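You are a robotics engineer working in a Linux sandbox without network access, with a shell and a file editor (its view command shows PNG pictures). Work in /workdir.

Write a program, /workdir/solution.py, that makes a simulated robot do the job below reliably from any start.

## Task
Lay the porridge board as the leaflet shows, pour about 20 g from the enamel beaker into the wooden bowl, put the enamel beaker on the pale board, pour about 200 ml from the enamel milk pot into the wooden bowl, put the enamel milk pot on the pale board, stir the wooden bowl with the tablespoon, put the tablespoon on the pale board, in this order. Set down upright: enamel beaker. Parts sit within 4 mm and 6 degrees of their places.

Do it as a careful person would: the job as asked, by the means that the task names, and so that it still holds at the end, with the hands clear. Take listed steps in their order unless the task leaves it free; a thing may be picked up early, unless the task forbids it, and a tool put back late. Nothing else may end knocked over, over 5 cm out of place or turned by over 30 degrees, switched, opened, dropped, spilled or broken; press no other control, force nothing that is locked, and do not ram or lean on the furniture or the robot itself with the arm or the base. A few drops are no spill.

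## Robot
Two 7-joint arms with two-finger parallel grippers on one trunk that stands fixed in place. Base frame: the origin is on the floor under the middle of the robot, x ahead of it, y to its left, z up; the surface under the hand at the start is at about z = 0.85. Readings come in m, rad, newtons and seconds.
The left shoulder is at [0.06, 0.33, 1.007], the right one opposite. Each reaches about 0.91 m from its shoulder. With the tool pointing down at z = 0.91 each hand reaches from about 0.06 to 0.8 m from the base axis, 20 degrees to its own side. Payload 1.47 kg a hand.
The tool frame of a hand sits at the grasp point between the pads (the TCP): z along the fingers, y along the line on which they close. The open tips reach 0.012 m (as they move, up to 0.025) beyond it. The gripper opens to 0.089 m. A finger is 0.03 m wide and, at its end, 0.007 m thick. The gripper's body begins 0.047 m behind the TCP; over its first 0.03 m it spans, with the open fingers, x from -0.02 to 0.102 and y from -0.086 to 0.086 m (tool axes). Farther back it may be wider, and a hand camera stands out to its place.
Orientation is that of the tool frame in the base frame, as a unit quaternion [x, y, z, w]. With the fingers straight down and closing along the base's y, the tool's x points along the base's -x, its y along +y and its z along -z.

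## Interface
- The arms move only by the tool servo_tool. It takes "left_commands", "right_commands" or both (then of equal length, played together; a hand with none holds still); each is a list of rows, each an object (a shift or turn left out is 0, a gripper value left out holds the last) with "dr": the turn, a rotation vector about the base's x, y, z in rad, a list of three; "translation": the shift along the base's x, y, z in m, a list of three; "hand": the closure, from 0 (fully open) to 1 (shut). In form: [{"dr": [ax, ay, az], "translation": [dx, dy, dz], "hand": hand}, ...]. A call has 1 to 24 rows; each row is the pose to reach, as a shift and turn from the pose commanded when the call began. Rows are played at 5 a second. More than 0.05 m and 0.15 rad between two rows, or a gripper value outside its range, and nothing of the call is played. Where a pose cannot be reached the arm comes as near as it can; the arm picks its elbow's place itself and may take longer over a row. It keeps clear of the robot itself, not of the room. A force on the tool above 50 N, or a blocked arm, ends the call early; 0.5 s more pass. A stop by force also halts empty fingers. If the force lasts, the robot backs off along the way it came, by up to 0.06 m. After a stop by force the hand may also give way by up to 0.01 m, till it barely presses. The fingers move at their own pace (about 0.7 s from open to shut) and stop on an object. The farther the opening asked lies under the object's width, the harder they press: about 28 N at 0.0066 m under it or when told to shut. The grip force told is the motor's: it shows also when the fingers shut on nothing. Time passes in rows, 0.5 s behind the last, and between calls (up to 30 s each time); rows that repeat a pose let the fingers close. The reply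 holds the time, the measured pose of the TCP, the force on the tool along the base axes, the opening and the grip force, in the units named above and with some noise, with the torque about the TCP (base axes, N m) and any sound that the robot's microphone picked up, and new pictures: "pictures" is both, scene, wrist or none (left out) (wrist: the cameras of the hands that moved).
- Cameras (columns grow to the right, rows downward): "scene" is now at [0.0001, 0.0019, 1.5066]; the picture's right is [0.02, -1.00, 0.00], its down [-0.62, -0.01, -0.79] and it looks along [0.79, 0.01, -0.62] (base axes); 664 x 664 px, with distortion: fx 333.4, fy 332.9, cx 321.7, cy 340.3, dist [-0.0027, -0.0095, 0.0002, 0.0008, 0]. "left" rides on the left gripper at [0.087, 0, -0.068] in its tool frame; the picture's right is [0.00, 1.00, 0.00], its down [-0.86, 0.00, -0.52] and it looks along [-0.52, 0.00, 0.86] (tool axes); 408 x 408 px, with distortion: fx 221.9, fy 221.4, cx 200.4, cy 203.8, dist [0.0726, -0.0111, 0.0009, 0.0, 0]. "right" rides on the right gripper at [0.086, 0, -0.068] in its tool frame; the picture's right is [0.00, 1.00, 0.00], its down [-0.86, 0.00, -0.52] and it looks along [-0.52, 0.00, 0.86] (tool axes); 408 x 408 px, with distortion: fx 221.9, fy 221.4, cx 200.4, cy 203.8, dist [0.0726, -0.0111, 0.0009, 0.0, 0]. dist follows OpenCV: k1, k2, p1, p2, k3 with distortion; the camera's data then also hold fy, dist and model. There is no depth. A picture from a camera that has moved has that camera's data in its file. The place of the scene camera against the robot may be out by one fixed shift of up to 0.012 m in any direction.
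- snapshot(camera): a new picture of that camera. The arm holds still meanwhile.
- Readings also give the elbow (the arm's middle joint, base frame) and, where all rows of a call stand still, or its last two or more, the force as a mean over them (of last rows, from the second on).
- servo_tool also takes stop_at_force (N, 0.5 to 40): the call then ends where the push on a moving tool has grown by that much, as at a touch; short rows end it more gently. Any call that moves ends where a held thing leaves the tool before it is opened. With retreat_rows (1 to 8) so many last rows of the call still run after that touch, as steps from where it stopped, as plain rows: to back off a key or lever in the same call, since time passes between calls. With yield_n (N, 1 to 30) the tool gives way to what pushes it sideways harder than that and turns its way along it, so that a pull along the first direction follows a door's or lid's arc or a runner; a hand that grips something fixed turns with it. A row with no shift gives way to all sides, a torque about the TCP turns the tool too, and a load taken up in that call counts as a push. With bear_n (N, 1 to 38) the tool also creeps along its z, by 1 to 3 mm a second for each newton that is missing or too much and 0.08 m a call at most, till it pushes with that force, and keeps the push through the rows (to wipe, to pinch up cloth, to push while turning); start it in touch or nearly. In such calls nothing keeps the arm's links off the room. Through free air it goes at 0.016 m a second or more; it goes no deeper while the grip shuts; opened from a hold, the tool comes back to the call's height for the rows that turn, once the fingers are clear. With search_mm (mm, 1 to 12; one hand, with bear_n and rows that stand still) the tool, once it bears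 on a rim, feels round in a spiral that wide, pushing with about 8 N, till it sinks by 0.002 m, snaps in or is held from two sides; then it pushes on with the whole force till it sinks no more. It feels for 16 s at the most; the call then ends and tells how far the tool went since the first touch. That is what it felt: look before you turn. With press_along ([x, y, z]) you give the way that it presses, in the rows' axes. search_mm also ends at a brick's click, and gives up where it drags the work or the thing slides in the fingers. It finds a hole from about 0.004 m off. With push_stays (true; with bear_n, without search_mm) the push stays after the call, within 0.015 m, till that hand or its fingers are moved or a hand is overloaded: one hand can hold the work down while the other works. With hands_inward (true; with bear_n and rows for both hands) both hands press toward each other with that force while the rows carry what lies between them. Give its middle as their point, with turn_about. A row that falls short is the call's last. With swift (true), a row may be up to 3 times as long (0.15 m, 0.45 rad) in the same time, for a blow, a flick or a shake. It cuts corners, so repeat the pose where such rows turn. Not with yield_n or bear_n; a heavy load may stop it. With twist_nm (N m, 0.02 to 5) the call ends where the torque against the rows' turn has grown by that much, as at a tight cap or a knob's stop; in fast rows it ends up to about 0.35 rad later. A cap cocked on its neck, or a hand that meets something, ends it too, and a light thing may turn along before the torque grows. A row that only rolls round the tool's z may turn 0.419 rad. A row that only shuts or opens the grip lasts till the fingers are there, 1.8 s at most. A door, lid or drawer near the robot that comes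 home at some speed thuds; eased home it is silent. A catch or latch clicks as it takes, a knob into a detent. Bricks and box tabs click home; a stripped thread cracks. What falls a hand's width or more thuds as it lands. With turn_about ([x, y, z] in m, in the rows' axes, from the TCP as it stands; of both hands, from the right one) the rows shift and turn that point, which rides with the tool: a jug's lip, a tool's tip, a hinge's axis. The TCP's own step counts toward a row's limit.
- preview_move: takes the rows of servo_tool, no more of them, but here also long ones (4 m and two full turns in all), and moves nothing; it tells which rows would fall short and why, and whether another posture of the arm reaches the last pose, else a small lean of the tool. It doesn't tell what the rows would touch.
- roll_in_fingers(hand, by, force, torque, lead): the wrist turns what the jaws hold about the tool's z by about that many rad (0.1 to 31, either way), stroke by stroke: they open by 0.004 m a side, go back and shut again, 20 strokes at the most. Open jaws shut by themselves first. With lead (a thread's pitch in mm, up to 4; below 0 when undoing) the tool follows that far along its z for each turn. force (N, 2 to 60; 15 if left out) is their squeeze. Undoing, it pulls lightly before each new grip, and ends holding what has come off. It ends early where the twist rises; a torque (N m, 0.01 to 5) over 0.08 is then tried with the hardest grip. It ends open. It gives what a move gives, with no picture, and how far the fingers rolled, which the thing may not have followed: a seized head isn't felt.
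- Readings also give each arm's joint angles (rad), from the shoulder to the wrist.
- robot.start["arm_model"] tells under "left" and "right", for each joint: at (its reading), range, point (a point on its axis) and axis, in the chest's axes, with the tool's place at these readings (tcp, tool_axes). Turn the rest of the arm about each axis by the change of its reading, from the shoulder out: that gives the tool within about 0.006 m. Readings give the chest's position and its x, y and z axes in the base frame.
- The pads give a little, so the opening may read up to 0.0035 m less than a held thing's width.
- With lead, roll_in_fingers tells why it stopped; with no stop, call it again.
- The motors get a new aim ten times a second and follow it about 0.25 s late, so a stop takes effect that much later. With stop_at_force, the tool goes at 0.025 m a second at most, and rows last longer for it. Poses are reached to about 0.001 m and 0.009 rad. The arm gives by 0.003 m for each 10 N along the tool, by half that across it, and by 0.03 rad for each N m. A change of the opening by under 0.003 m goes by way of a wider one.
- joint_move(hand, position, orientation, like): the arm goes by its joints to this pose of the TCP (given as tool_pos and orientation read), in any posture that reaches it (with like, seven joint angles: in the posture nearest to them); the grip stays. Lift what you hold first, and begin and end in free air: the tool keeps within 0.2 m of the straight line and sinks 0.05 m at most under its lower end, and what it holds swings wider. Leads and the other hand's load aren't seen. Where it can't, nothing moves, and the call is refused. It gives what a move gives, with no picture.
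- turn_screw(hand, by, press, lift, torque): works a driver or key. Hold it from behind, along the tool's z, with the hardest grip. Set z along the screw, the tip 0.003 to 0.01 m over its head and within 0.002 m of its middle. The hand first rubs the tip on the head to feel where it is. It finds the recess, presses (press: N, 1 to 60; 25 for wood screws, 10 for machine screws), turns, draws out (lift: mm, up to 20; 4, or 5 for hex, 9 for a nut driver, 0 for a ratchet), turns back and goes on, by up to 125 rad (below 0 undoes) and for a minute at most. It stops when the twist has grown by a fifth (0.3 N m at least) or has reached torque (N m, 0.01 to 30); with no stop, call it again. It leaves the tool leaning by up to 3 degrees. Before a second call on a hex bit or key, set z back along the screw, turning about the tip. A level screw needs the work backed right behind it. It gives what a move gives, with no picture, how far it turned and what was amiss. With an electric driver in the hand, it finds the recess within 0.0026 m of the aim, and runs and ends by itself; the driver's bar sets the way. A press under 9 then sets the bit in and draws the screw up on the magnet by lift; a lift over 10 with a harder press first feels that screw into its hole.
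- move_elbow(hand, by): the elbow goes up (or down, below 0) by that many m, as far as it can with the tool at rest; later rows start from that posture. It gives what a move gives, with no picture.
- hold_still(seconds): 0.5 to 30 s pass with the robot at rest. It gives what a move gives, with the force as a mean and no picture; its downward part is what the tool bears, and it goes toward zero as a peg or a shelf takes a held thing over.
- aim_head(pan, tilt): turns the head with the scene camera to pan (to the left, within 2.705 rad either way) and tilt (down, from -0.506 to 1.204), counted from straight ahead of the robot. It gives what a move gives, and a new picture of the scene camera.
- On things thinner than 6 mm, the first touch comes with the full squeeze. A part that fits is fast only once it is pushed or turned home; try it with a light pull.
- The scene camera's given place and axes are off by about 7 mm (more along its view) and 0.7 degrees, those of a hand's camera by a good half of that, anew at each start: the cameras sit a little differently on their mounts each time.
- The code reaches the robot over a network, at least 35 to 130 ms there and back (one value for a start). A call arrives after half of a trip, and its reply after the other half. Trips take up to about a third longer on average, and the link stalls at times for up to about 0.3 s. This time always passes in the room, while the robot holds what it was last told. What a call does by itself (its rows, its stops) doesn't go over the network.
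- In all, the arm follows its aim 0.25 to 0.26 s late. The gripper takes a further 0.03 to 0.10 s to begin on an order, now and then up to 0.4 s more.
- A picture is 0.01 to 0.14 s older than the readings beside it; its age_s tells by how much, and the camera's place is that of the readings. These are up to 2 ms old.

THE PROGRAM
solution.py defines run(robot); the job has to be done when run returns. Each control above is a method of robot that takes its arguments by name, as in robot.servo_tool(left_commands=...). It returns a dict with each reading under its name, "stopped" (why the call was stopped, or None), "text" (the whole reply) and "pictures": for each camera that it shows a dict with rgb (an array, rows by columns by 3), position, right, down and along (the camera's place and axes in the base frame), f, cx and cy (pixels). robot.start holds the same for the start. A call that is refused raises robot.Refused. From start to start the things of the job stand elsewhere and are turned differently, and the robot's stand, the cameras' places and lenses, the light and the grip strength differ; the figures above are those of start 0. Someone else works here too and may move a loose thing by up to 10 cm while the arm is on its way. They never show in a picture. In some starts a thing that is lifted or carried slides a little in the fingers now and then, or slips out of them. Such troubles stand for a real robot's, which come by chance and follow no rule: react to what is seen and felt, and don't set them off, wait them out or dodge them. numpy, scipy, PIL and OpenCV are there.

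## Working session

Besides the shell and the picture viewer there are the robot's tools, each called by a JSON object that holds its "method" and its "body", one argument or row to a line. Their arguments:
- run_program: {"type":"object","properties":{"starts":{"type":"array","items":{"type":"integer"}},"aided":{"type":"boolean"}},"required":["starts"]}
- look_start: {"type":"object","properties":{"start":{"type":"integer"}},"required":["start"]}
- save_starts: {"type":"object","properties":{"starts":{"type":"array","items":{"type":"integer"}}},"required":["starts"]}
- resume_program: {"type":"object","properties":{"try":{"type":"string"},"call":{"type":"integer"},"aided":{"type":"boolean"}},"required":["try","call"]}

Start 0 reads:
time: 0.0
left_tool_pos: [0.3047, 0.2457, 1.1929]
left_orientation: [0.0, 1.0, 0.0, 0.0]
left_wrist_force: [-0.5, 0.1, 0.6]
left_ft_torque: [-0.01, 0.03, -0.01]
left_width: 0.0887
left_grip_force: 0.0
left_joint angles: [0.908, -0.674, -0.302, 1.922, -0.195, 1.866, -2.529]
left_elbow: [-0.0171, 0.4535, 1.2661]
right_tool_pos: [0.3746, -0.1145, 1.2345]
right_orientation: [0.0, 1.0, 0.0, 0.0]
right_wrist_force: [-0.2, -0.4, 0.6]
right_ft_torque: [0.02, 0.0, -0.02]
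right_width: 0.0888
right_grip_force: 0.1
right_joint angles: [0.75, -0.173, -0.124, 1.438, -0.023, 1.874, -2.519]
right_elbow: [0.0651, -0.3334, 1.3029]
chest position: [-0.0002, 0.0001, 1.0069]
chest axes: [[1.0, -0.0002, 0.0], [0.0002, 1.0, 0.0], [0.0, 0.0, 1.0]]
head pan, tilt: [0.017, 0.665]
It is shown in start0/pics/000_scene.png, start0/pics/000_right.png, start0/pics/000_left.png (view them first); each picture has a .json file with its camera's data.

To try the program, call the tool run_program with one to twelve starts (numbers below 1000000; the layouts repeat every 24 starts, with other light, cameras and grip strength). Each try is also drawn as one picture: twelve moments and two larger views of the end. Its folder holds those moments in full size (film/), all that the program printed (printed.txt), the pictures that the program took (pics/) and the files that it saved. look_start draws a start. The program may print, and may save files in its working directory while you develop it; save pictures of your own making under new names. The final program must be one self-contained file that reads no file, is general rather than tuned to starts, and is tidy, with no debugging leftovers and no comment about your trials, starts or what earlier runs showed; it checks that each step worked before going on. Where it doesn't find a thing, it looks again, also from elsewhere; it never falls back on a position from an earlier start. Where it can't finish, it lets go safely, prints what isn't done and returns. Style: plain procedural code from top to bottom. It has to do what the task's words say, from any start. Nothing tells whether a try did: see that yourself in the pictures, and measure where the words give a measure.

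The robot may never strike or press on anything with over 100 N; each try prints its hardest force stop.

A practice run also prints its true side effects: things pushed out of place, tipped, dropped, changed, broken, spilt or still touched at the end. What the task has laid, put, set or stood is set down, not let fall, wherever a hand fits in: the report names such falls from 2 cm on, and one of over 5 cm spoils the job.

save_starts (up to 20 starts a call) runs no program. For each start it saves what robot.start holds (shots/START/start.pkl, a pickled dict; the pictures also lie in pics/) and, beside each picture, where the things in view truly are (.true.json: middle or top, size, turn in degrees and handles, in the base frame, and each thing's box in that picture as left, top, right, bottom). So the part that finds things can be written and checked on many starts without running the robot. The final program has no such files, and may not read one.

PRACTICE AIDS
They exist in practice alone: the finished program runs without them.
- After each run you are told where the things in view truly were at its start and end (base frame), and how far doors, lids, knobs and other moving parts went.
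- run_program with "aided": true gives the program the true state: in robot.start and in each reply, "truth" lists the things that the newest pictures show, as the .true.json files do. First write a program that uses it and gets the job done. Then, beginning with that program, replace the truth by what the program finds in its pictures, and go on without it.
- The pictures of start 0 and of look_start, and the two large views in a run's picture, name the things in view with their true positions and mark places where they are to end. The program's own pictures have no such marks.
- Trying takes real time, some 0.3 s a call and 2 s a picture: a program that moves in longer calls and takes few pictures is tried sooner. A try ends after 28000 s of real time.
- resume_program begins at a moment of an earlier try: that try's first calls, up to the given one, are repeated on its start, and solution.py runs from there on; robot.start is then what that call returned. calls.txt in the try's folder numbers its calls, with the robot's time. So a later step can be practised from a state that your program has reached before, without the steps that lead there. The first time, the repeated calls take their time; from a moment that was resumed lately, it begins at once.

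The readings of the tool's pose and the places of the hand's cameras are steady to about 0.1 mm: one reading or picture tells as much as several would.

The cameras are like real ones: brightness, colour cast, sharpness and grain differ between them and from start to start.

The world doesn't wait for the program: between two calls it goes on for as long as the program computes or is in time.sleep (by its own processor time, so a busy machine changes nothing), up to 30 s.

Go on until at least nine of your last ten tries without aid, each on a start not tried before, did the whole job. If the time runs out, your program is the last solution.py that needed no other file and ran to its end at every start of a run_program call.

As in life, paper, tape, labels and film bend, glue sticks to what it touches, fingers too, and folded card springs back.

```bash
cd /workdir; ls -laR . | head -50; cat start0/pics/*.json; nproc; free -g; python3 -c "import cv2, scipy, numpy; print(cv2.__version__, scipy.__version__, numpy.__version__)"; pip list 2>/dev/null
```

```text
.:
total 16
drwxr-xr-x  4 agent agent 4096 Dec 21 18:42 .
drwxr-xr-x 22 root  root  4096 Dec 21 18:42 ..
drwxr-xr-x  2 agent agent 4096 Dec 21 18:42 pics
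drwxr-xr-x  3 agent agent 4096 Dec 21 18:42 start0

./pics:
total 8
drwxr-xr-x 2 agent agent 4096 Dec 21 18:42 .
drwxr-xr-x 4 agent agent 4096 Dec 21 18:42 ..

./start0:
total 12
drwxr-xr-x 3 agent agent 4096 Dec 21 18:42 .
drwxr-xr-x 4 agent agent 4096 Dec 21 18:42 ..
drwxr-xr-x 2 agent agent 4096 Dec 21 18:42 pics

./start0/pics:
total 968
drwxr-xr-x 2 agent agent   4096 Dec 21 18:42 .
drwxr-xr-x 3 agent agent   4096 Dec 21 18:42 ..
-rw-r--r-- 1 agent agent    268 Jan  1  1970 000_left.json
-rw-r--r-- 1 agent agent 214269 Jan  1  1970 000_left.png
-rw-r--r-- 1 agent agent    271 Jan  1  1970 000_right.json
-rw-r--r-- 1 agent agent 223254 Jan  1  1970 000_right.png
-rw-r--r-- 1 agent agent    274 Jan  1  1970 000_scene.json
-rw-r--r-- 1 agent agent 527445 Jan  1  1970 000_scene.png
{"position": [0.2188, 0.2454, 1.2616], "right": [0.0007, 1.0, 0.0006], "down": [0.8554, -0.001, 0.5179], "along": [0.5179, 0.0001, -0.8554], "f": 221.9, "cx": 200.4, "cy": 203.8, "fy": 221.4, "dist": [0.0726, -0.0111, 0.0009, 0.0, 0], "model": "radial", "age_s": 0.11}{"position": [0.2883, -0.1148, 1.3024], "right": [0.0011, 1.0, 0.0001], "down": [0.8554, -0.001, 0.5179], "along": [0.5179, -0.0005, -0.8554], "f": 221.9, "cx": 200.4, "cy": 203.8, "fy": 221.4, "dist": [0.0726, -0.0111, 0.0009, 0.0, 0], "model": "radial", "age_s": 0.098}{"position": [0.0001, 0.0019, 1.5066], "right": [0.0178, -0.9998, 0.0], "down": [-0.6172, -0.011, -0.7868], "along": [0.7866, 0.014, -0.6173], "f": 333.4, "cx": 321.7, "cy": 340.3, "fy": 332.9, "dist": [-0.0027, -0.0095, 0.0002, 0.0008, 0], "model": "radial", "age_s": 0.12}2
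               total        used        free      shared  buff/cache   available
Mem:               3           0           3           0           0           3
Swap:              0           0           0
4.12.0 1.16.1 2.3.5
```

View /workdir/start0/pics/000_scene.png

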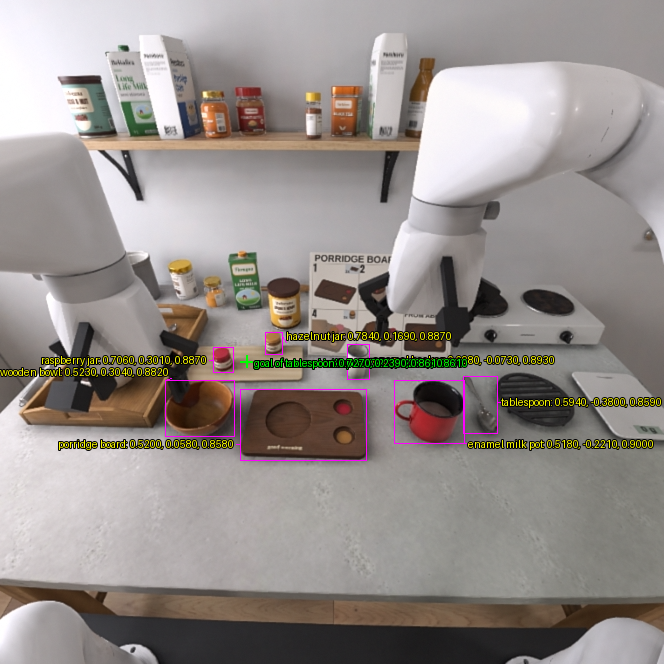

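View /workdir/start0/pics/000_right.png

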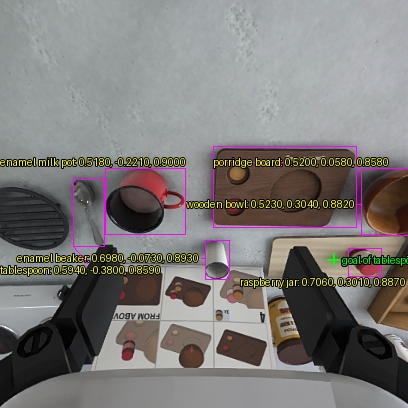

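View /workdir/start0/pics/000_left.png

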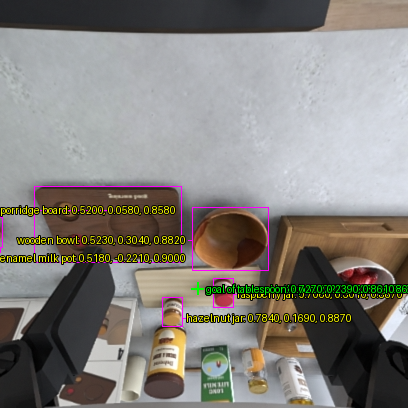

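{"method": "save_starts", "body": {
  "starts": [0,1,2,3,4,5,6,7,8,9,10,11]
}}

```text
shots/0: start.pkl, pics/000_scene.true.json, pics/000_right.true.json, pics/000_left.true.json
shots/1: start.pkl, pics/000_scene.true.json, pics/000_right.true.json, pics/000_left.true.json
shots/2: start.pkl, pics/000_scene.true.json, pics/000_right.true.json, pics/000_left.true.json
shots/3: start.pkl, pics/000_scene.true.json, pics/000_right.true.json, pics/000_left.true.json
shots/4: start.pkl, pics/000_scene.true.json, pics/000_right.true.json, pics/000_left.true.json
shots/5: start.pkl, pics/000_scene.true.json, pics/000_right.true.json, pics/000_left.true.json
shots/6: start.pkl, pics/000_scene.true.json, pics/000_right.true.json, pics/000_left.true.json
shots/7: start.pkl, pics/000_scene.true.json, pics/000_right.true.json, pics/000_left.true.json
shots/8: start.pkl, pics/000_scene.true.json, pics/000_right.true.json, pics/000_left.true.json
shots/9: start.pkl, pics/000_scene.true.json, pics/000_right.true.json, pics/000_left.true.json
shots/10: start.pkl, pics/000_scene.true.json, pics/000_right.true.json, pics/000_left.true.json
shots/11: start.pkl, pics/000_scene.true.json, pics/000_right.true.json, pics/000_left.true.json
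```

```bash
cd /workdir; ls -R shots/0 pics; cat shots/0/pics/000_scene.true.json; echo; python3 -c "
import pickle
d=pickle.load(open('shots/0/start.pkl','rb'))
for k,v in d.items():
    if k=='pictures':
        for c,p in v.items(): print(c,{a:(b if a!='rgb' else b.shape) for a,b in p.items()})
    else: print(k,':',v)
"
```

```text
pics:

shots/0:
pics
start.pkl

shots/0/pics:
000_left.json
000_left.png
000_left.true.json
000_right.json
000_right.png
000_right.true.json
000_scene.json
000_scene.png
000_scene.true.json
{"time_s": 0.0, "things": [{"name": "porridge board", "centre": [0.52, 0.058, 0.858], "size": [0.28, 0.19, 0.016], "yaw": -90.0, "tilt": 0, "foot_top_z": [0.85, 0.866], "box": [240, 389, 366, 460]}, {"name": "wooden bowl", "centre": [0.523, 0.304, 0.882], "size": [0.154, 0.154, 0.063], "yaw": -88.0, "tilt": 0, "foot_top_z": [0.85, 0.913], "box": [165, 380, 234, 436]}, {"name": "raspberry jar", "centre": [0.706, 0.301, 0.887], "size": [0.048, 0.048, 0.052], "yaw": 106.0, "tilt": 0, "foot_top_z": [0.861, 0.913], "box": [213, 347, 233, 372]}, {"name": "hazelnut jar", "centre": [0.784, 0.169, 0.887], "size": [0.048, 0.048, 0.052], "yaw": 147.0, "tilt": 0, "foot_top_z": [0.861, 0.913], "box": [265, 332, 282, 354]}, {"name": "enamel beaker", "centre": [0.698, -0.073, 0.893], "size": [0.056, 0.056, 0.085], "yaw": -10.0, "tilt": 0, "foot_top_z": [0.85, 0.935], "box": [347, 344, 369, 379]}, {"name": "pale board", "top": [0.727, 0.239, 0.861], "size": [0.32, 0.15], "yaw": -87.0}, {"name": "enamel milk pot", "centre": [0.518, -0.221, 0.9], "size": [0.15, 0.11, 0.1], "yaw": 93.0, "tilt": 0, "foot_top_z": [0.85, 0.95], "handles": [[0.515, -0.152, 0.914]], "box": [394, 380, 464, 443]}, {"name": "tablespoon", "centre": [0.594, -0.38, 0.859], "size": [0.198, 0.041, 0.019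], "yaw": 179.0, "tilt": 0, "foot_top_z": [0.85, 0.869], "handles": [[0.624, -0.381, 0.859]], "box": [463, 376, 497, 433]}]}
stopped : None
text : time: 0.0
left_tool_pos: [0.3047, 0.2457, 1.1929]
left_orientation: [0.0, 1.0, 0.0, 0.0]
left_wrist_force: [-0.5, 0.1, 0.6]
left_ft_torque: [-0.01, 0.03, -0.01]
left_width: 0.0887
left_grip_force: 0.0
left_joint angles: [0.908, -0.674, -0.302, 1.922, -0.195, 1.866, -2.529]
left_elbow: [-0.0171, 0.4535, 1.2661]
right_tool_pos: [0.3746, -0.1145, 1.2345]
right_orientation: [0.0, 1.0, 0.0, 0.0]
right_wrist_force: [-0.2, -0.4, 0.6]
right_ft_torque: [0.02, 0.0, -0.02]
right_width: 0.0888
right_grip_force: 0.1
right_joint angles: [0.75, -0.173, -0.124, 1.438, -0.023, 1.874, -2.519]
right_elbow: [0.0651, -0.3334, 1.3029]
chest position: [-0.0002, 0.0001, 1.0069]
chest axes: [[1.0, -0.0002, 0.0], [0.0002, 1.0, 0.0], [0.0, 0.0, 1.0]]
head pan, tilt: [0.017, 0.665]
time : 0.0
left_tool_pos : [0.3047, 0.2457, 1.1929]
left_orientation : [0.0, 1.0, 0.0, 0.0]
left_wrist_force : [-0.5, 0.1, 0.6]
left_ft_torque : [-0.01, 0.03, -0.01]
left_width : 0.0887
left_grip_force : 0.0
left_joint angles : [0.908, -0.674, -0.302, 1.922, -0.195, 1.866, -2.529]
left_elbow : [-0.0171, 0.4535, 1.2661]
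right_tool_pos : [0.3746, -0.1145, 1.2345]
right_orientation : [0.0, 1.0, 0.0, 0.0]
right_wrist_force : [-0.2, -0.4, 0.6]
right_ft_torque : [0.02, 0.0, -0.02]
right_width : 0.0888
right_grip_force : 0.1
right_joint angles : [0.75, -0.173, -0.124, 1.438, -0.023, 1.874, -2.519]
right_elbow : [0.0651, -0.3334, 1.3029]
chest position : [-0.0002, 0.0001, 1.0069]
chest axes : [[1.0, -0.0002, 0.0], [0.0002, 1.0, 0.0], [0.0, 0.0, 1.0]]
head pan, tilt : [0.017, 0.665]
scene {'position': array([1.0000e-04, 1.9000e-03, 1.5066e+00]), 'right': array([ 0.0178, -0.9998,  0.    ]), 'down': array([-0.6172, -0.011 , -0.7868]), 'along': array([ 0.7866,  0.014 , -0.6173]), 'f': 333.4, 'cx': 321.7, 'cy': 340.3, 'fy': 332.9, 'dist': array([-0.0027, -0.0095,  0.0002,  0.0008,  0.    ]), 'model': 'radial', 'age_s': 0.12, 'rgb': (664, 664, 3)}
right {'position': array([ 0.2883, -0.1148,  1.3024]), 'right': array([1.1e-03, 1.0e+00, 1.0e-04]), 'down': array([ 0.8554, -0.001 ,  0.5179]), 'along': array([ 5.179e-01, -5.000e-04, -8.554e-01]), 'f': 221.9, 'cx': 200.4, 'cy': 203.8, 'fy': 221.4, 'dist': array([ 0.0726, -0.0111,  0.0009,  0.    ,  0.    ]), 'model': 'radial', 'age_s': 0.098, 'rgb': (408, 408, 3)}
left {'position': array([0.2188, 0.2454, 1.2616]), 'right': array([7.e-04, 1.e+00, 6.e-04]), 'down': array([ 0.8554, -0.001 ,  0.5179]), 'along': array([ 5.179e-01,  1.000e-04, -8.554e-01]), 'f': 221.9, 'cx': 200.4, 'cy': 203.8, 'fy': 221.4, 'dist': array([ 0.0726, -0.0111,  0.0009,  0.    ,  0.    ]), 'model': 'radial', 'age_s': 0.11, 'rgb': (408, 408, 3)}
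arm_model : {'left': {'at': [0.90775, -0.67405, -0.30107, 1.92161, -0.1953, 1.86628, -2.52968], 'range': [[-3.05433, 3.05433], [-2.02458, 2.05949], [-3.05433, 3.05433], [-0.05236, 3.15905], [-3.05433, 3.05433], [-1.65806, 3.10669], [-3.05433, 3.05433]], 'point': [[0.06, 0.33, 0.0], [0.06, 0.33, 0.0], [-0.0526, 0.4741, 0.2289], [-0.0162, 0.4528, 0.2602], [0.2424, 0.2895, 0.4327], [0.2424, 0.2895, 0.4327], [0.3047, 0.2459, 0.3357]], 'axis': [[0.0, 0.0, -1.0], [0.7881, 0.6155, 0.0], [0.3842, -0.4919, -0.7813], [0.61, 0.7705, -0.1851], [-0.7828, 0.5498, -0.2913], [0.5746, 0.8184, 0.0006], [-0.0004, -0.0005, 1.0]], 'slides': [False, False, False, False, False, False, False], 'tcp': [0.3047, 0.246, 0.1859], 'tool_axes': [[-1.0, 0.0002, -0.0004], [0.0002, 1.0, 0.0005], [0.0004, 0.0005, -1.0]]}, 'right': {'at': [0.75067, -0.17331, -0.12374, 1.43798, -0.02251, 1.87536, -2.51921], 'range': [[-3.05433, 3.05433], [-2.02458, 2.05949], [-3.05433, 3.05433], [-0.05236, 3.15905], [-3.05433, 3.05433], [-1.65806, 3.10669], [-3.05433, 3.05433]], 'point': [[0.06, -0.33, 0.0], [0.06, -0.33, 0.0], [0.0231, -0.3645, 0.2886], [0.065, -0.3342, 0.2976], [0.3126, -0.1587, 0.4742], [0.3126, -0.1587, 0.4742], [0.3744, -0.1144, 0.3773]], 'axis': [[0.0, 0.0, 1.0], [-0.6822, 0.7312, 0.0], [-0.126, -0.1176, 0.985], [-0.5881, 0.8085, 0.0213], [0.7752, 0.556, 0.3], [-0.5828, 0.8126, -0.0002], [0.0002, -0.0001, -1.0]], 'slides': [False, False, False, False, False, False, False], 'tcp': [0.3745, -0.1144, 0.2275], 'tool_axes': [[-1.0, 0.0002, -0.0002], [0.0002, 1.0, -0.0001], [0.0002, -0.0001, -1.0]]}}
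```

```bash
cd /workdir; python3 -c "
import json,glob
for s in range(12):
    print('start',s)
    seen={}
    for c in ['scene','left','right']:
        for t in json.load(open(f'shots/{s}/pics/000_{c}.true.json'))['things']:
            seen.setdefault(t['name'],t)
    for n,t in seen.items():
        print('   ',n,t.get('centre',t.get('top')),t['size'],t['yaw'],t.get('handles',''),t.get('foot_top_z',''))
"
python3 -c "
from PIL import Image
for k in range(3):
    im=Image.new('RGB',(1328,1328))
    for i in range(4):
        im.paste(Image.open(f'shots/{k*4+i}/pics/000_scene.png'),((i%2)*664,(i//2)*664))
    im.save(f'/tmp/m{k}.png')
"
```

```text
start 0
    porridge board [0.52, 0.058, 0.858] [0.28, 0.19, 0.016] -90.0  [0.85, 0.866]
    wooden bowl [0.523, 0.304, 0.882] [0.154, 0.154, 0.063] -88.0  [0.85, 0.913]
    raspberry jar [0.706, 0.301, 0.887] [0.048, 0.048, 0.052] 106.0  [0.861, 0.913]
    hazelnut jar [0.784, 0.169, 0.887] [0.048, 0.048, 0.052] 147.0  [0.861, 0.913]
    enamel beaker [0.698, -0.073, 0.893] [0.056, 0.056, 0.085] -10.0  [0.85, 0.935]
    pale board [0.727, 0.239, 0.861] [0.32, 0.15] -87.0  
    enamel milk pot [0.518, -0.221, 0.9] [0.15, 0.11, 0.1] 93.0 [[0.515, -0.152, 0.914]] [0.85, 0.95]
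    tablespoon [0.594, -0.38, 0.859] [0.198, 0.041, 0.019] 179.0 [[0.624, -0.381, 0.859]] [0.85, 0.869]
start 1
    porridge board [0.503, 0.03, 0.858] [0.28, 0.19, 0.016] -89.0  [0.85, 0.866]
    wooden bowl [0.536, 0.273, 0.882] [0.154, 0.154, 0.063] -96.0  [0.85, 0.913]
    raspberry jar [0.726, 0.312, 0.887] [0.048, 0.048, 0.052] -164.0  [0.861, 0.913]
    hazelnut jar [0.678, 0.051, 0.881] [0.048, 0.048, 0.052] -172.0  [0.848, 0.914]
    enamel beaker [0.68, -0.033, 0.893] [0.056, 0.056, 0.085] -67.0  [0.85, 0.935]
    pale board [0.72, 0.235, 0.861] [0.32, 0.15] -90.0  
    enamel milk pot [0.54, -0.22, 0.9] [0.15, 0.11, 0.1] 150.0 [[0.48, -0.185, 0.914]] [0.85, 0.95]
    tablespoon [0.625, -0.367, 0.859] [0.198, 0.041, 0.019] 2.0 [[0.595, -0.368, 0.859]] [0.85, 0.869]
start 2
    porridge board [0.528, 0.002, 0.858] [0.28, 0.19, 0.016] -92.0  [0.85, 0.866]
    wooden bowl [0.546, 0.244, 0.882] [0.154, 0.154, 0.063] -91.0  [0.85, 0.913]
    raspberry jar [0.692, -0.014, 0.876] [0.048, 0.048, 0.052] 137.0  [0.85, 0.902]
    hazelnut jar [0.781, 0.179, 0.887] [0.048, 0.048, 0.052] 27.0  [0.861, 0.913]
    enamel beaker [0.654, -0.303, 0.893] [0.056, 0.056, 0.085] 95.0  [0.85, 0.935]
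    pale board [0.72, 0.185, 0.861] [0.32, 0.15] -90.0  
    enamel milk pot [0.451, -0.251, 0.9] [0.15, 0.11, 0.1] -153.0 [[0.389, -0.283, 0.914]] [0.85, 0.95]
    tablespoon [0.507, -0.414, 0.859] [0.198, 0.041, 0.019] 17.0 [[0.479, -0.423, 0.859]] [0.85, 0.869]
start 3
    porridge board [0.466, -0.017, 0.858] [0.28, 0.19, 0.016] 85.0  [0.85, 0.866]
    wooden bowl [0.498, 0.254, 0.882] [0.154, 0.154, 0.063] -90.0  [0.85, 0.913]
    raspberry jar [0.646, 0.149, 0.887] [0.048, 0.048, 0.052] 119.0  [0.861, 0.913]
    hazelnut jar [0.682, -0.009, 0.876] [0.048, 0.048, 0.052] -94.0  [0.85, 0.902]
    enamel beaker [0.677, -0.18, 0.893] [0.056, 0.056, 0.085] -58.0  [0.85, 0.935]
    pale board [0.715, 0.236, 0.861] [0.32, 0.15] -90.0  
    enamel milk pot [0.517, -0.245, 0.9] [0.15, 0.11, 0.1] 1.0 [[0.586, -0.243, 0.914]] [0.85, 0.95]
    tablespoon [0.564, -0.376, 0.859] [0.198, 0.041, 0.019] 4.0 [[0.535, -0.378, 0.859]] [0.85, 0.869]
start 4
    porridge board [0.498, 0.066, 0.858] [0.28, 0.19, 0.016] -82.0  [0.85, 0.866]
    wooden bowl [0.503, 0.364, 0.882] [0.154, 0.154, 0.063] -5.0  [0.85, 0.913]
    raspberry jar [0.742, 0.288, 0.887] [0.048, 0.048, 0.052] -144.0  [0.861, 0.913]
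    hazelnut jar [0.715, 0.17, 0.887] [0.048, 0.048, 0.052] -166.0  [0.861, 0.913]
    enamel beaker [0.679, -0.06, 0.893] [0.056, 0.056, 0.085] -72.0  [0.85, 0.935]
    pale board [0.72, 0.285, 0.861] [0.32, 0.15] -90.0  
    enamel milk pot [0.58, -0.202, 0.9] [0.15, 0.11, 0.1] -178.0 [[0.511, -0.204, 0.914]] [0.85, 0.95]
    tablespoon [0.613, -0.312, 0.859] [0.198, 0.041, 0.019] -9.0 [[0.583, -0.308, 0.859]] [0.85, 0.869]
start 5
    porridge board [0.499, 0.011, 0.858] [0.28, 0.19, 0.016] -87.0  [0.85, 0.866]
    wooden bowl [0.514, 0.251, 0.882] [0.154, 0.154, 0.063] -91.0  [0.85, 0.913]
    raspberry jar [0.691, -0.02, 0.874] [0.048, 0.048, 0.052] 4.0  [0.84, 0.908]
    hazelnut jar [0.725, 0.112, 0.887] [0.048, 0.048, 0.052] 149.0  [0.861, 0.913]
    enamel beaker [0.69, -0.203, 0.893] [0.056, 0.056, 0.085] -11.0  [0.85, 0.935]
    pale board [0.724, 0.187, 0.861] [0.32, 0.15] -91.0  
    enamel milk pot [0.508, -0.223, 0.9] [0.15, 0.11, 0.1] 83.0 [[0.516, -0.154, 0.914]] [0.85, 0.95]
    tablespoon [0.593, -0.365, 0.859] [0.198, 0.041, 0.019] 168.0 [[0.622, -0.371, 0.859]] [0.85, 0.869]
start 6
    porridge board [0.47, 0.067, 0.858] [0.28, 0.19, 0.016] -90.0  [0.85, 0.866]
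    wooden bowl [0.505, 0.307, 0.882] [0.154, 0.154, 0.063] -96.0  [0.85, 0.913]
    raspberry jar [0.664, 0.276, 0.887] [0.048, 0.048, 0.052] -71.0  [0.861, 0.913]
    hazelnut jar [0.785, 0.269, 0.887] [0.048, 0.048, 0.052] 26.0  [0.861, 0.913]
    enamel beaker [0.662, 0.006, 0.893] [0.056, 0.056, 0.085] -108.0  [0.85, 0.935]
    pale board [0.729, 0.24, 0.861] [0.32, 0.15] -92.0  
    enamel milk pot [0.532, -0.175, 0.9] [0.15, 0.11, 0.1] 89.0 [[0.533, -0.105, 0.914]] [0.85, 0.95]
    tablespoon [0.502, -0.301, 0.859] [0.198, 0.041, 0.019] -9.0 [[0.473, -0.297, 0.859]] [0.85, 0.869]
start 7
    porridge board [0.464, 0.02, 0.858] [0.28, 0.19, 0.016] -168.0  [0.85, 0.866]
    wooden bowl [0.549, 0.245, 0.882] [0.154, 0.154, 0.063] -93.0  [0.85, 0.913]
    raspberry jar [0.687, 0.035, 0.876] [0.048, 0.048, 0.052] -136.0  [0.85, 0.902]
    hazelnut jar [0.724, 0.347, 0.887] [0.048, 0.048, 0.052] 117.0  [0.861, 0.913]
    enamel beaker [0.699, -0.183, 0.893] [0.056, 0.056, 0.085] -10.0  [0.85, 0.935]
    pale board [0.738, 0.238, 0.861] [0.32, 0.15] -91.0  
    enamel milk pot [0.475, -0.178, 0.9] [0.15, 0.11, 0.1] -180.0 [[0.405, -0.179, 0.914]] [0.85, 0.95]
    tablespoon [0.428, -0.328, 0.859] [0.198, 0.041, 0.019] 28.0 [[0.401, -0.342, 0.859]] [0.85, 0.869]
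start 8
    porridge board [0.519, 0.044, 0.858] [0.28, 0.19, 0.016] -89.0  [0.85, 0.866]
    wooden bowl [0.487, 0.306, 0.882] [0.154, 0.154, 0.063] 12.0  [0.85, 0.913]
    raspberry jar [0.789, 0.197, 0.887] [0.048, 0.048, 0.052] 61.0  [0.861, 0.913]
    hazelnut jar [0.601, 0.327, 0.874] [0.048, 0.048, 0.052] 95.0  [0.841, 0.906]
    enamel beaker [0.674, -0.121, 0.893] [0.056, 0.056, 0.085] -168.0  [0.85, 0.935]
    pale board [0.72, 0.235, 0.861] [0.32, 0.15] -90.0  
    enamel milk pot [0.523, -0.207, 0.9] [0.15, 0.11, 0.1] 100.0 [[0.51, -0.139, 0.914]] [0.85, 0.95]
    tablespoon [0.506, -0.358, 0.859] [0.198, 0.041, 0.019] 16.0 [[0.477, -0.367, 0.859]] [0.85, 0.869]
start 9
    porridge board [0.481, 0.034, 0.858] [0.28, 0.19, 0.016] -98.0  [0.85, 0.866]
    wooden bowl [0.487, 0.294, 0.882] [0.154, 0.154, 0.063] -86.0  [0.85, 0.913]
    raspberry jar [0.796, 0.118, 0.887] [0.048, 0.048, 0.052] -174.0  [0.861, 0.913]
    hazelnut jar [0.716, 0.123, 0.887] [0.048, 0.048, 0.052] 85.0  [0.861, 0.913]
    enamel beaker [0.655, -0.09, 0.893] [0.056, 0.056, 0.085] 88.0  [0.85, 0.935]
    pale board [0.727, 0.238, 0.861] [0.32, 0.15] -88.0  
    enamel milk pot [0.614, -0.229, 0.9] [0.15, 0.11, 0.1] -140.0 [[0.561, -0.273, 0.914]] [0.85, 0.95]
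    tablespoon [0.576, -0.371, 0.859] [0.198, 0.041, 0.019] 9.0 [[0.547, -0.375, 0.859]] [0.85, 0.869]
start 10
    porridge board [0.53, 0.1, 0.858] [0.28, 0.19, 0.016] -90.0  [0.85, 0.866]
    wooden bowl [0.46, 0.358, 0.882] [0.154, 0.154, 0.063] -79.0  [0.85, 0.913]
    raspberry jar [0.736, 0.342, 0.887] [0.048, 0.048, 0.052] -46.0  [0.861, 0.913]
    hazelnut jar [0.776, 0.224, 0.887] [0.048, 0.048, 0.052] 32.0  [0.861, 0.913]
    enamel beaker [0.671, -0.111, 0.893] [0.056, 0.056, 0.085] -56.0  [0.85, 0.935]
    pale board [0.72, 0.285, 0.861] [0.32, 0.15] -90.0  
    enamel milk pot [0.533, -0.138, 0.9] [0.15, 0.11, 0.1] 115.0 [[0.503, -0.075, 0.914]] [0.85, 0.95]
    tablespoon [0.523, -0.285, 0.859] [0.198, 0.041, 0.019] -173.0 [[0.553, -0.281, 0.859]] [0.85, 0.869]
start 11
    porridge board [0.53, 0.05, 0.858] [0.28, 0.19, 0.016] -90.0  [0.85, 0.866]
    wooden bowl [0.523, 0.293, 0.882] [0.154, 0.154, 0.063] -82.0  [0.85, 0.913]
    raspberry jar [0.759, 0.267, 0.887] [0.048, 0.048, 0.052] 33.0  [0.861, 0.913]
    hazelnut jar [0.675, 0.247, 0.887] [0.048, 0.048, 0.052] -1.0  [0.861, 0.913]
    enamel beaker [0.661, -0.163, 0.893] [0.056, 0.056, 0.085] -21.0  [0.85, 0.935]
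    pale board [0.72, 0.235, 0.861] [0.32, 0.15] -90.0  
    enamel milk pot [0.51, -0.203, 0.9] [0.15, 0.11, 0.1] 173.0 [[0.441, -0.195, 0.914]] [0.85, 0.95]
    tablespoon [0.476, -0.337, 0.859] [0.198, 0.041, 0.019] 170.0 [[0.505, -0.342, 0.859]] [0.85, 0.869]
```

View /tmp/m0.png

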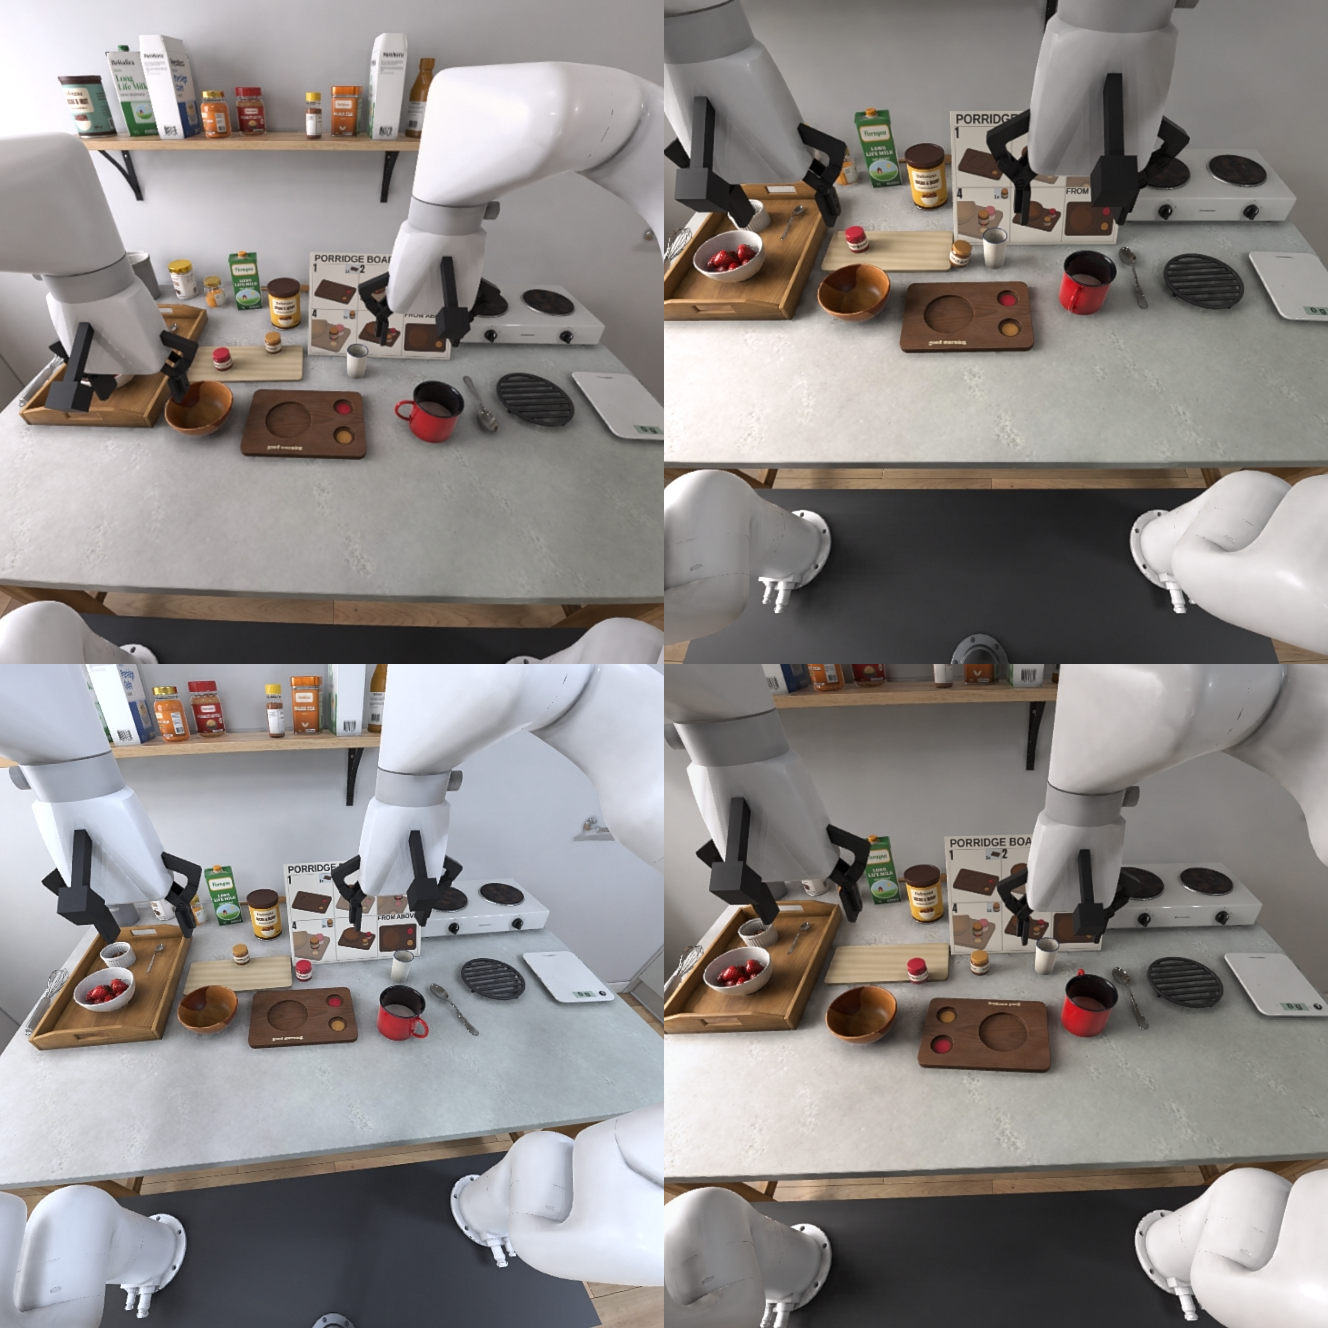

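View /tmp/m1.png

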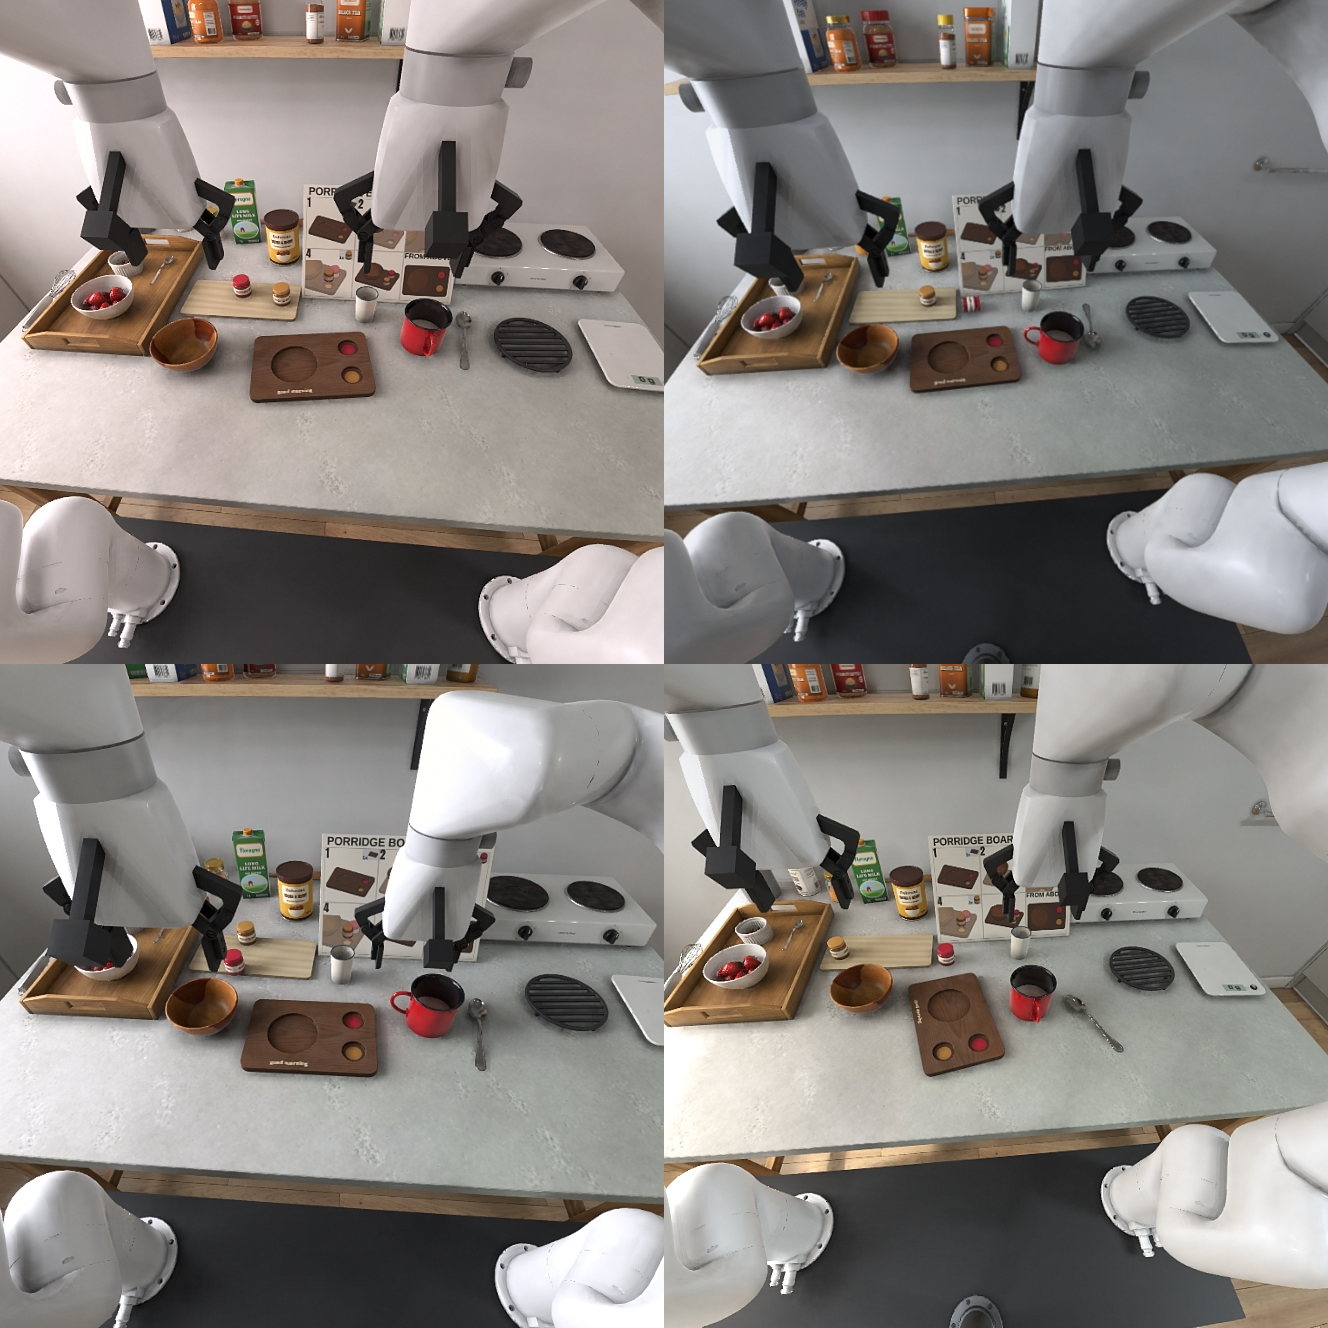

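View /tmp/m2.png

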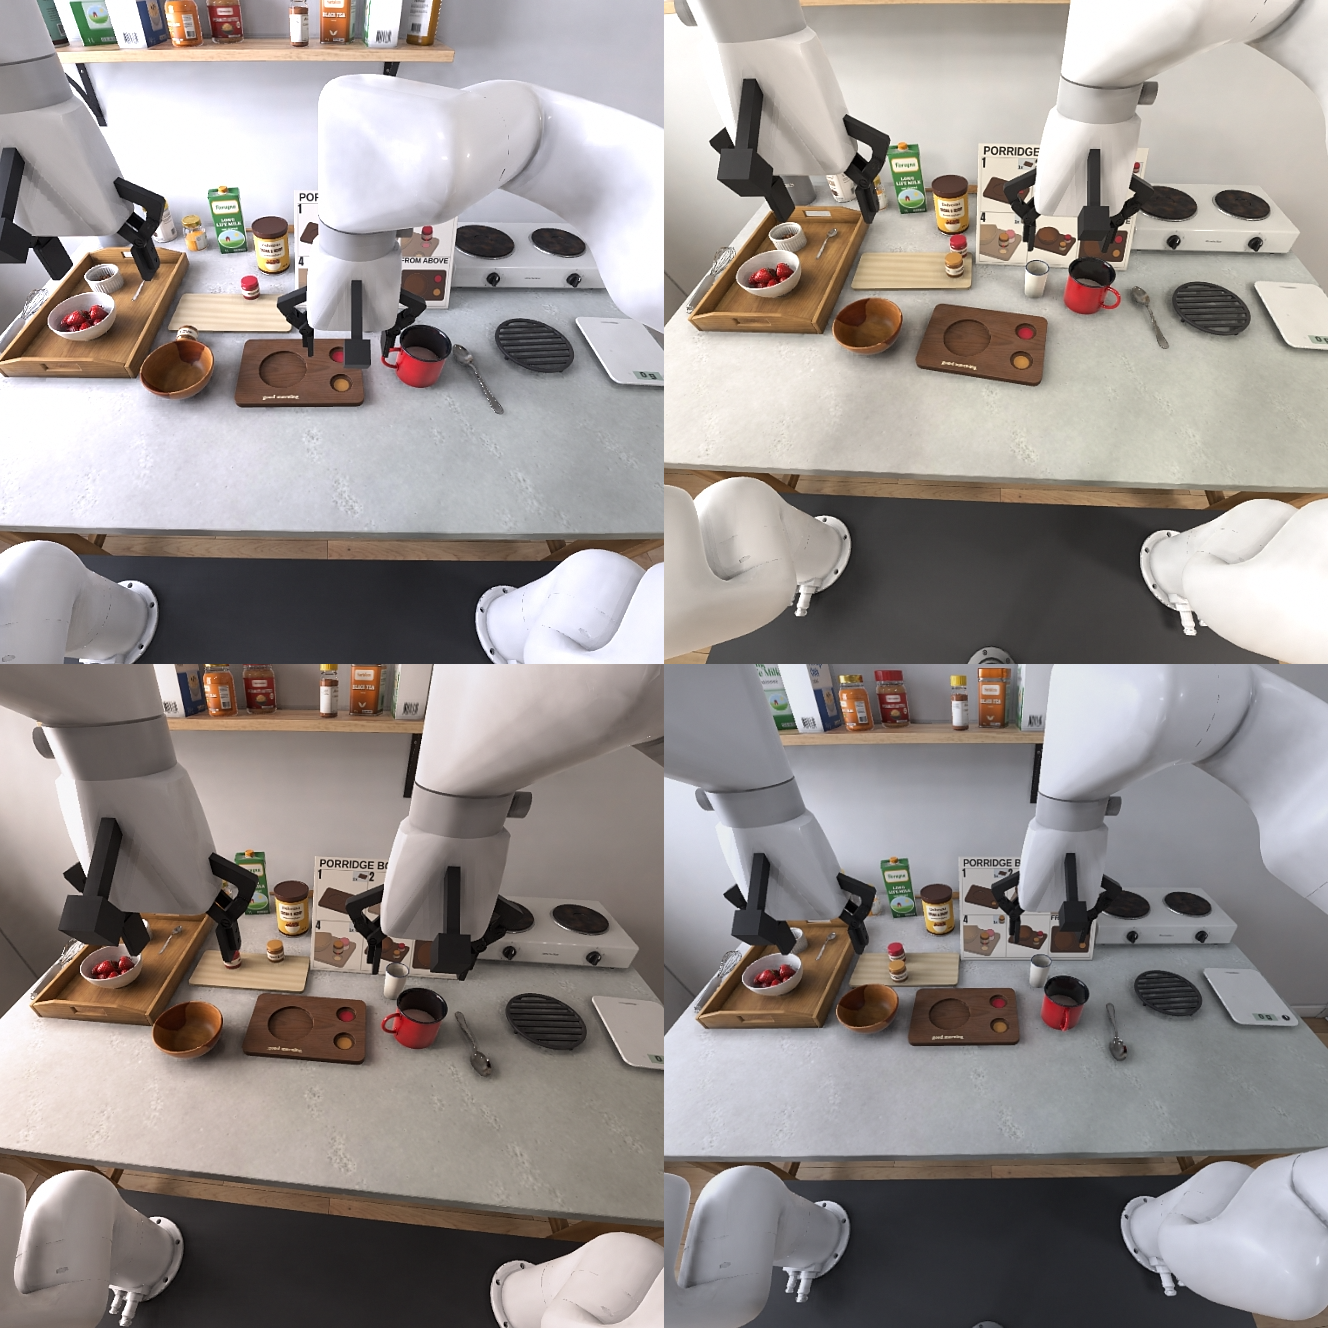

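{"method": "save_starts", "body": {
  "starts": [12,13,14,15,16,17,18,19,20,21,22,23]
}}

```text
shots/12: start.pkl, pics/000_scene.true.json, pics/000_right.true.json, pics/000_left.true.json
shots/13: start.pkl, pics/000_scene.true.json, pics/000_right.true.json, pics/000_left.true.json
shots/14: start.pkl, pics/000_scene.true.json, pics/000_right.true.json, pics/000_left.true.json
shots/15: start.pkl, pics/000_scene.true.json, pics/000_right.true.json, pics/000_left.true.json
shots/16: start.pkl, pics/000_scene.true.json, pics/000_right.true.json, pics/000_left.true.json
shots/17: start.pkl, pics/000_scene.true.json, pics/000_right.true.json, pics/000_left.true.json
shots/18: start.pkl, pics/000_scene.true.json, pics/000_right.true.json, pics/000_left.true.json
shots/19: start.pkl, pics/000_scene.true.json, pics/000_right.true.json, pics/000_left.true.json
shots/20: start.pkl, pics/000_scene.true.json, pics/000_right.true.json, pics/000_left.true.json
shots/21: start.pkl, pics/000_scene.true.json, pics/000_right.true.json, pics/000_left.true.json
shots/22: start.pkl, pics/000_scene.true.json, pics/000_right.true.json, pics/000_left.true.json
shots/23: start.pkl, pics/000_scene.true.json, pics/000_right.true.json, pics/000_left.true.json
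```

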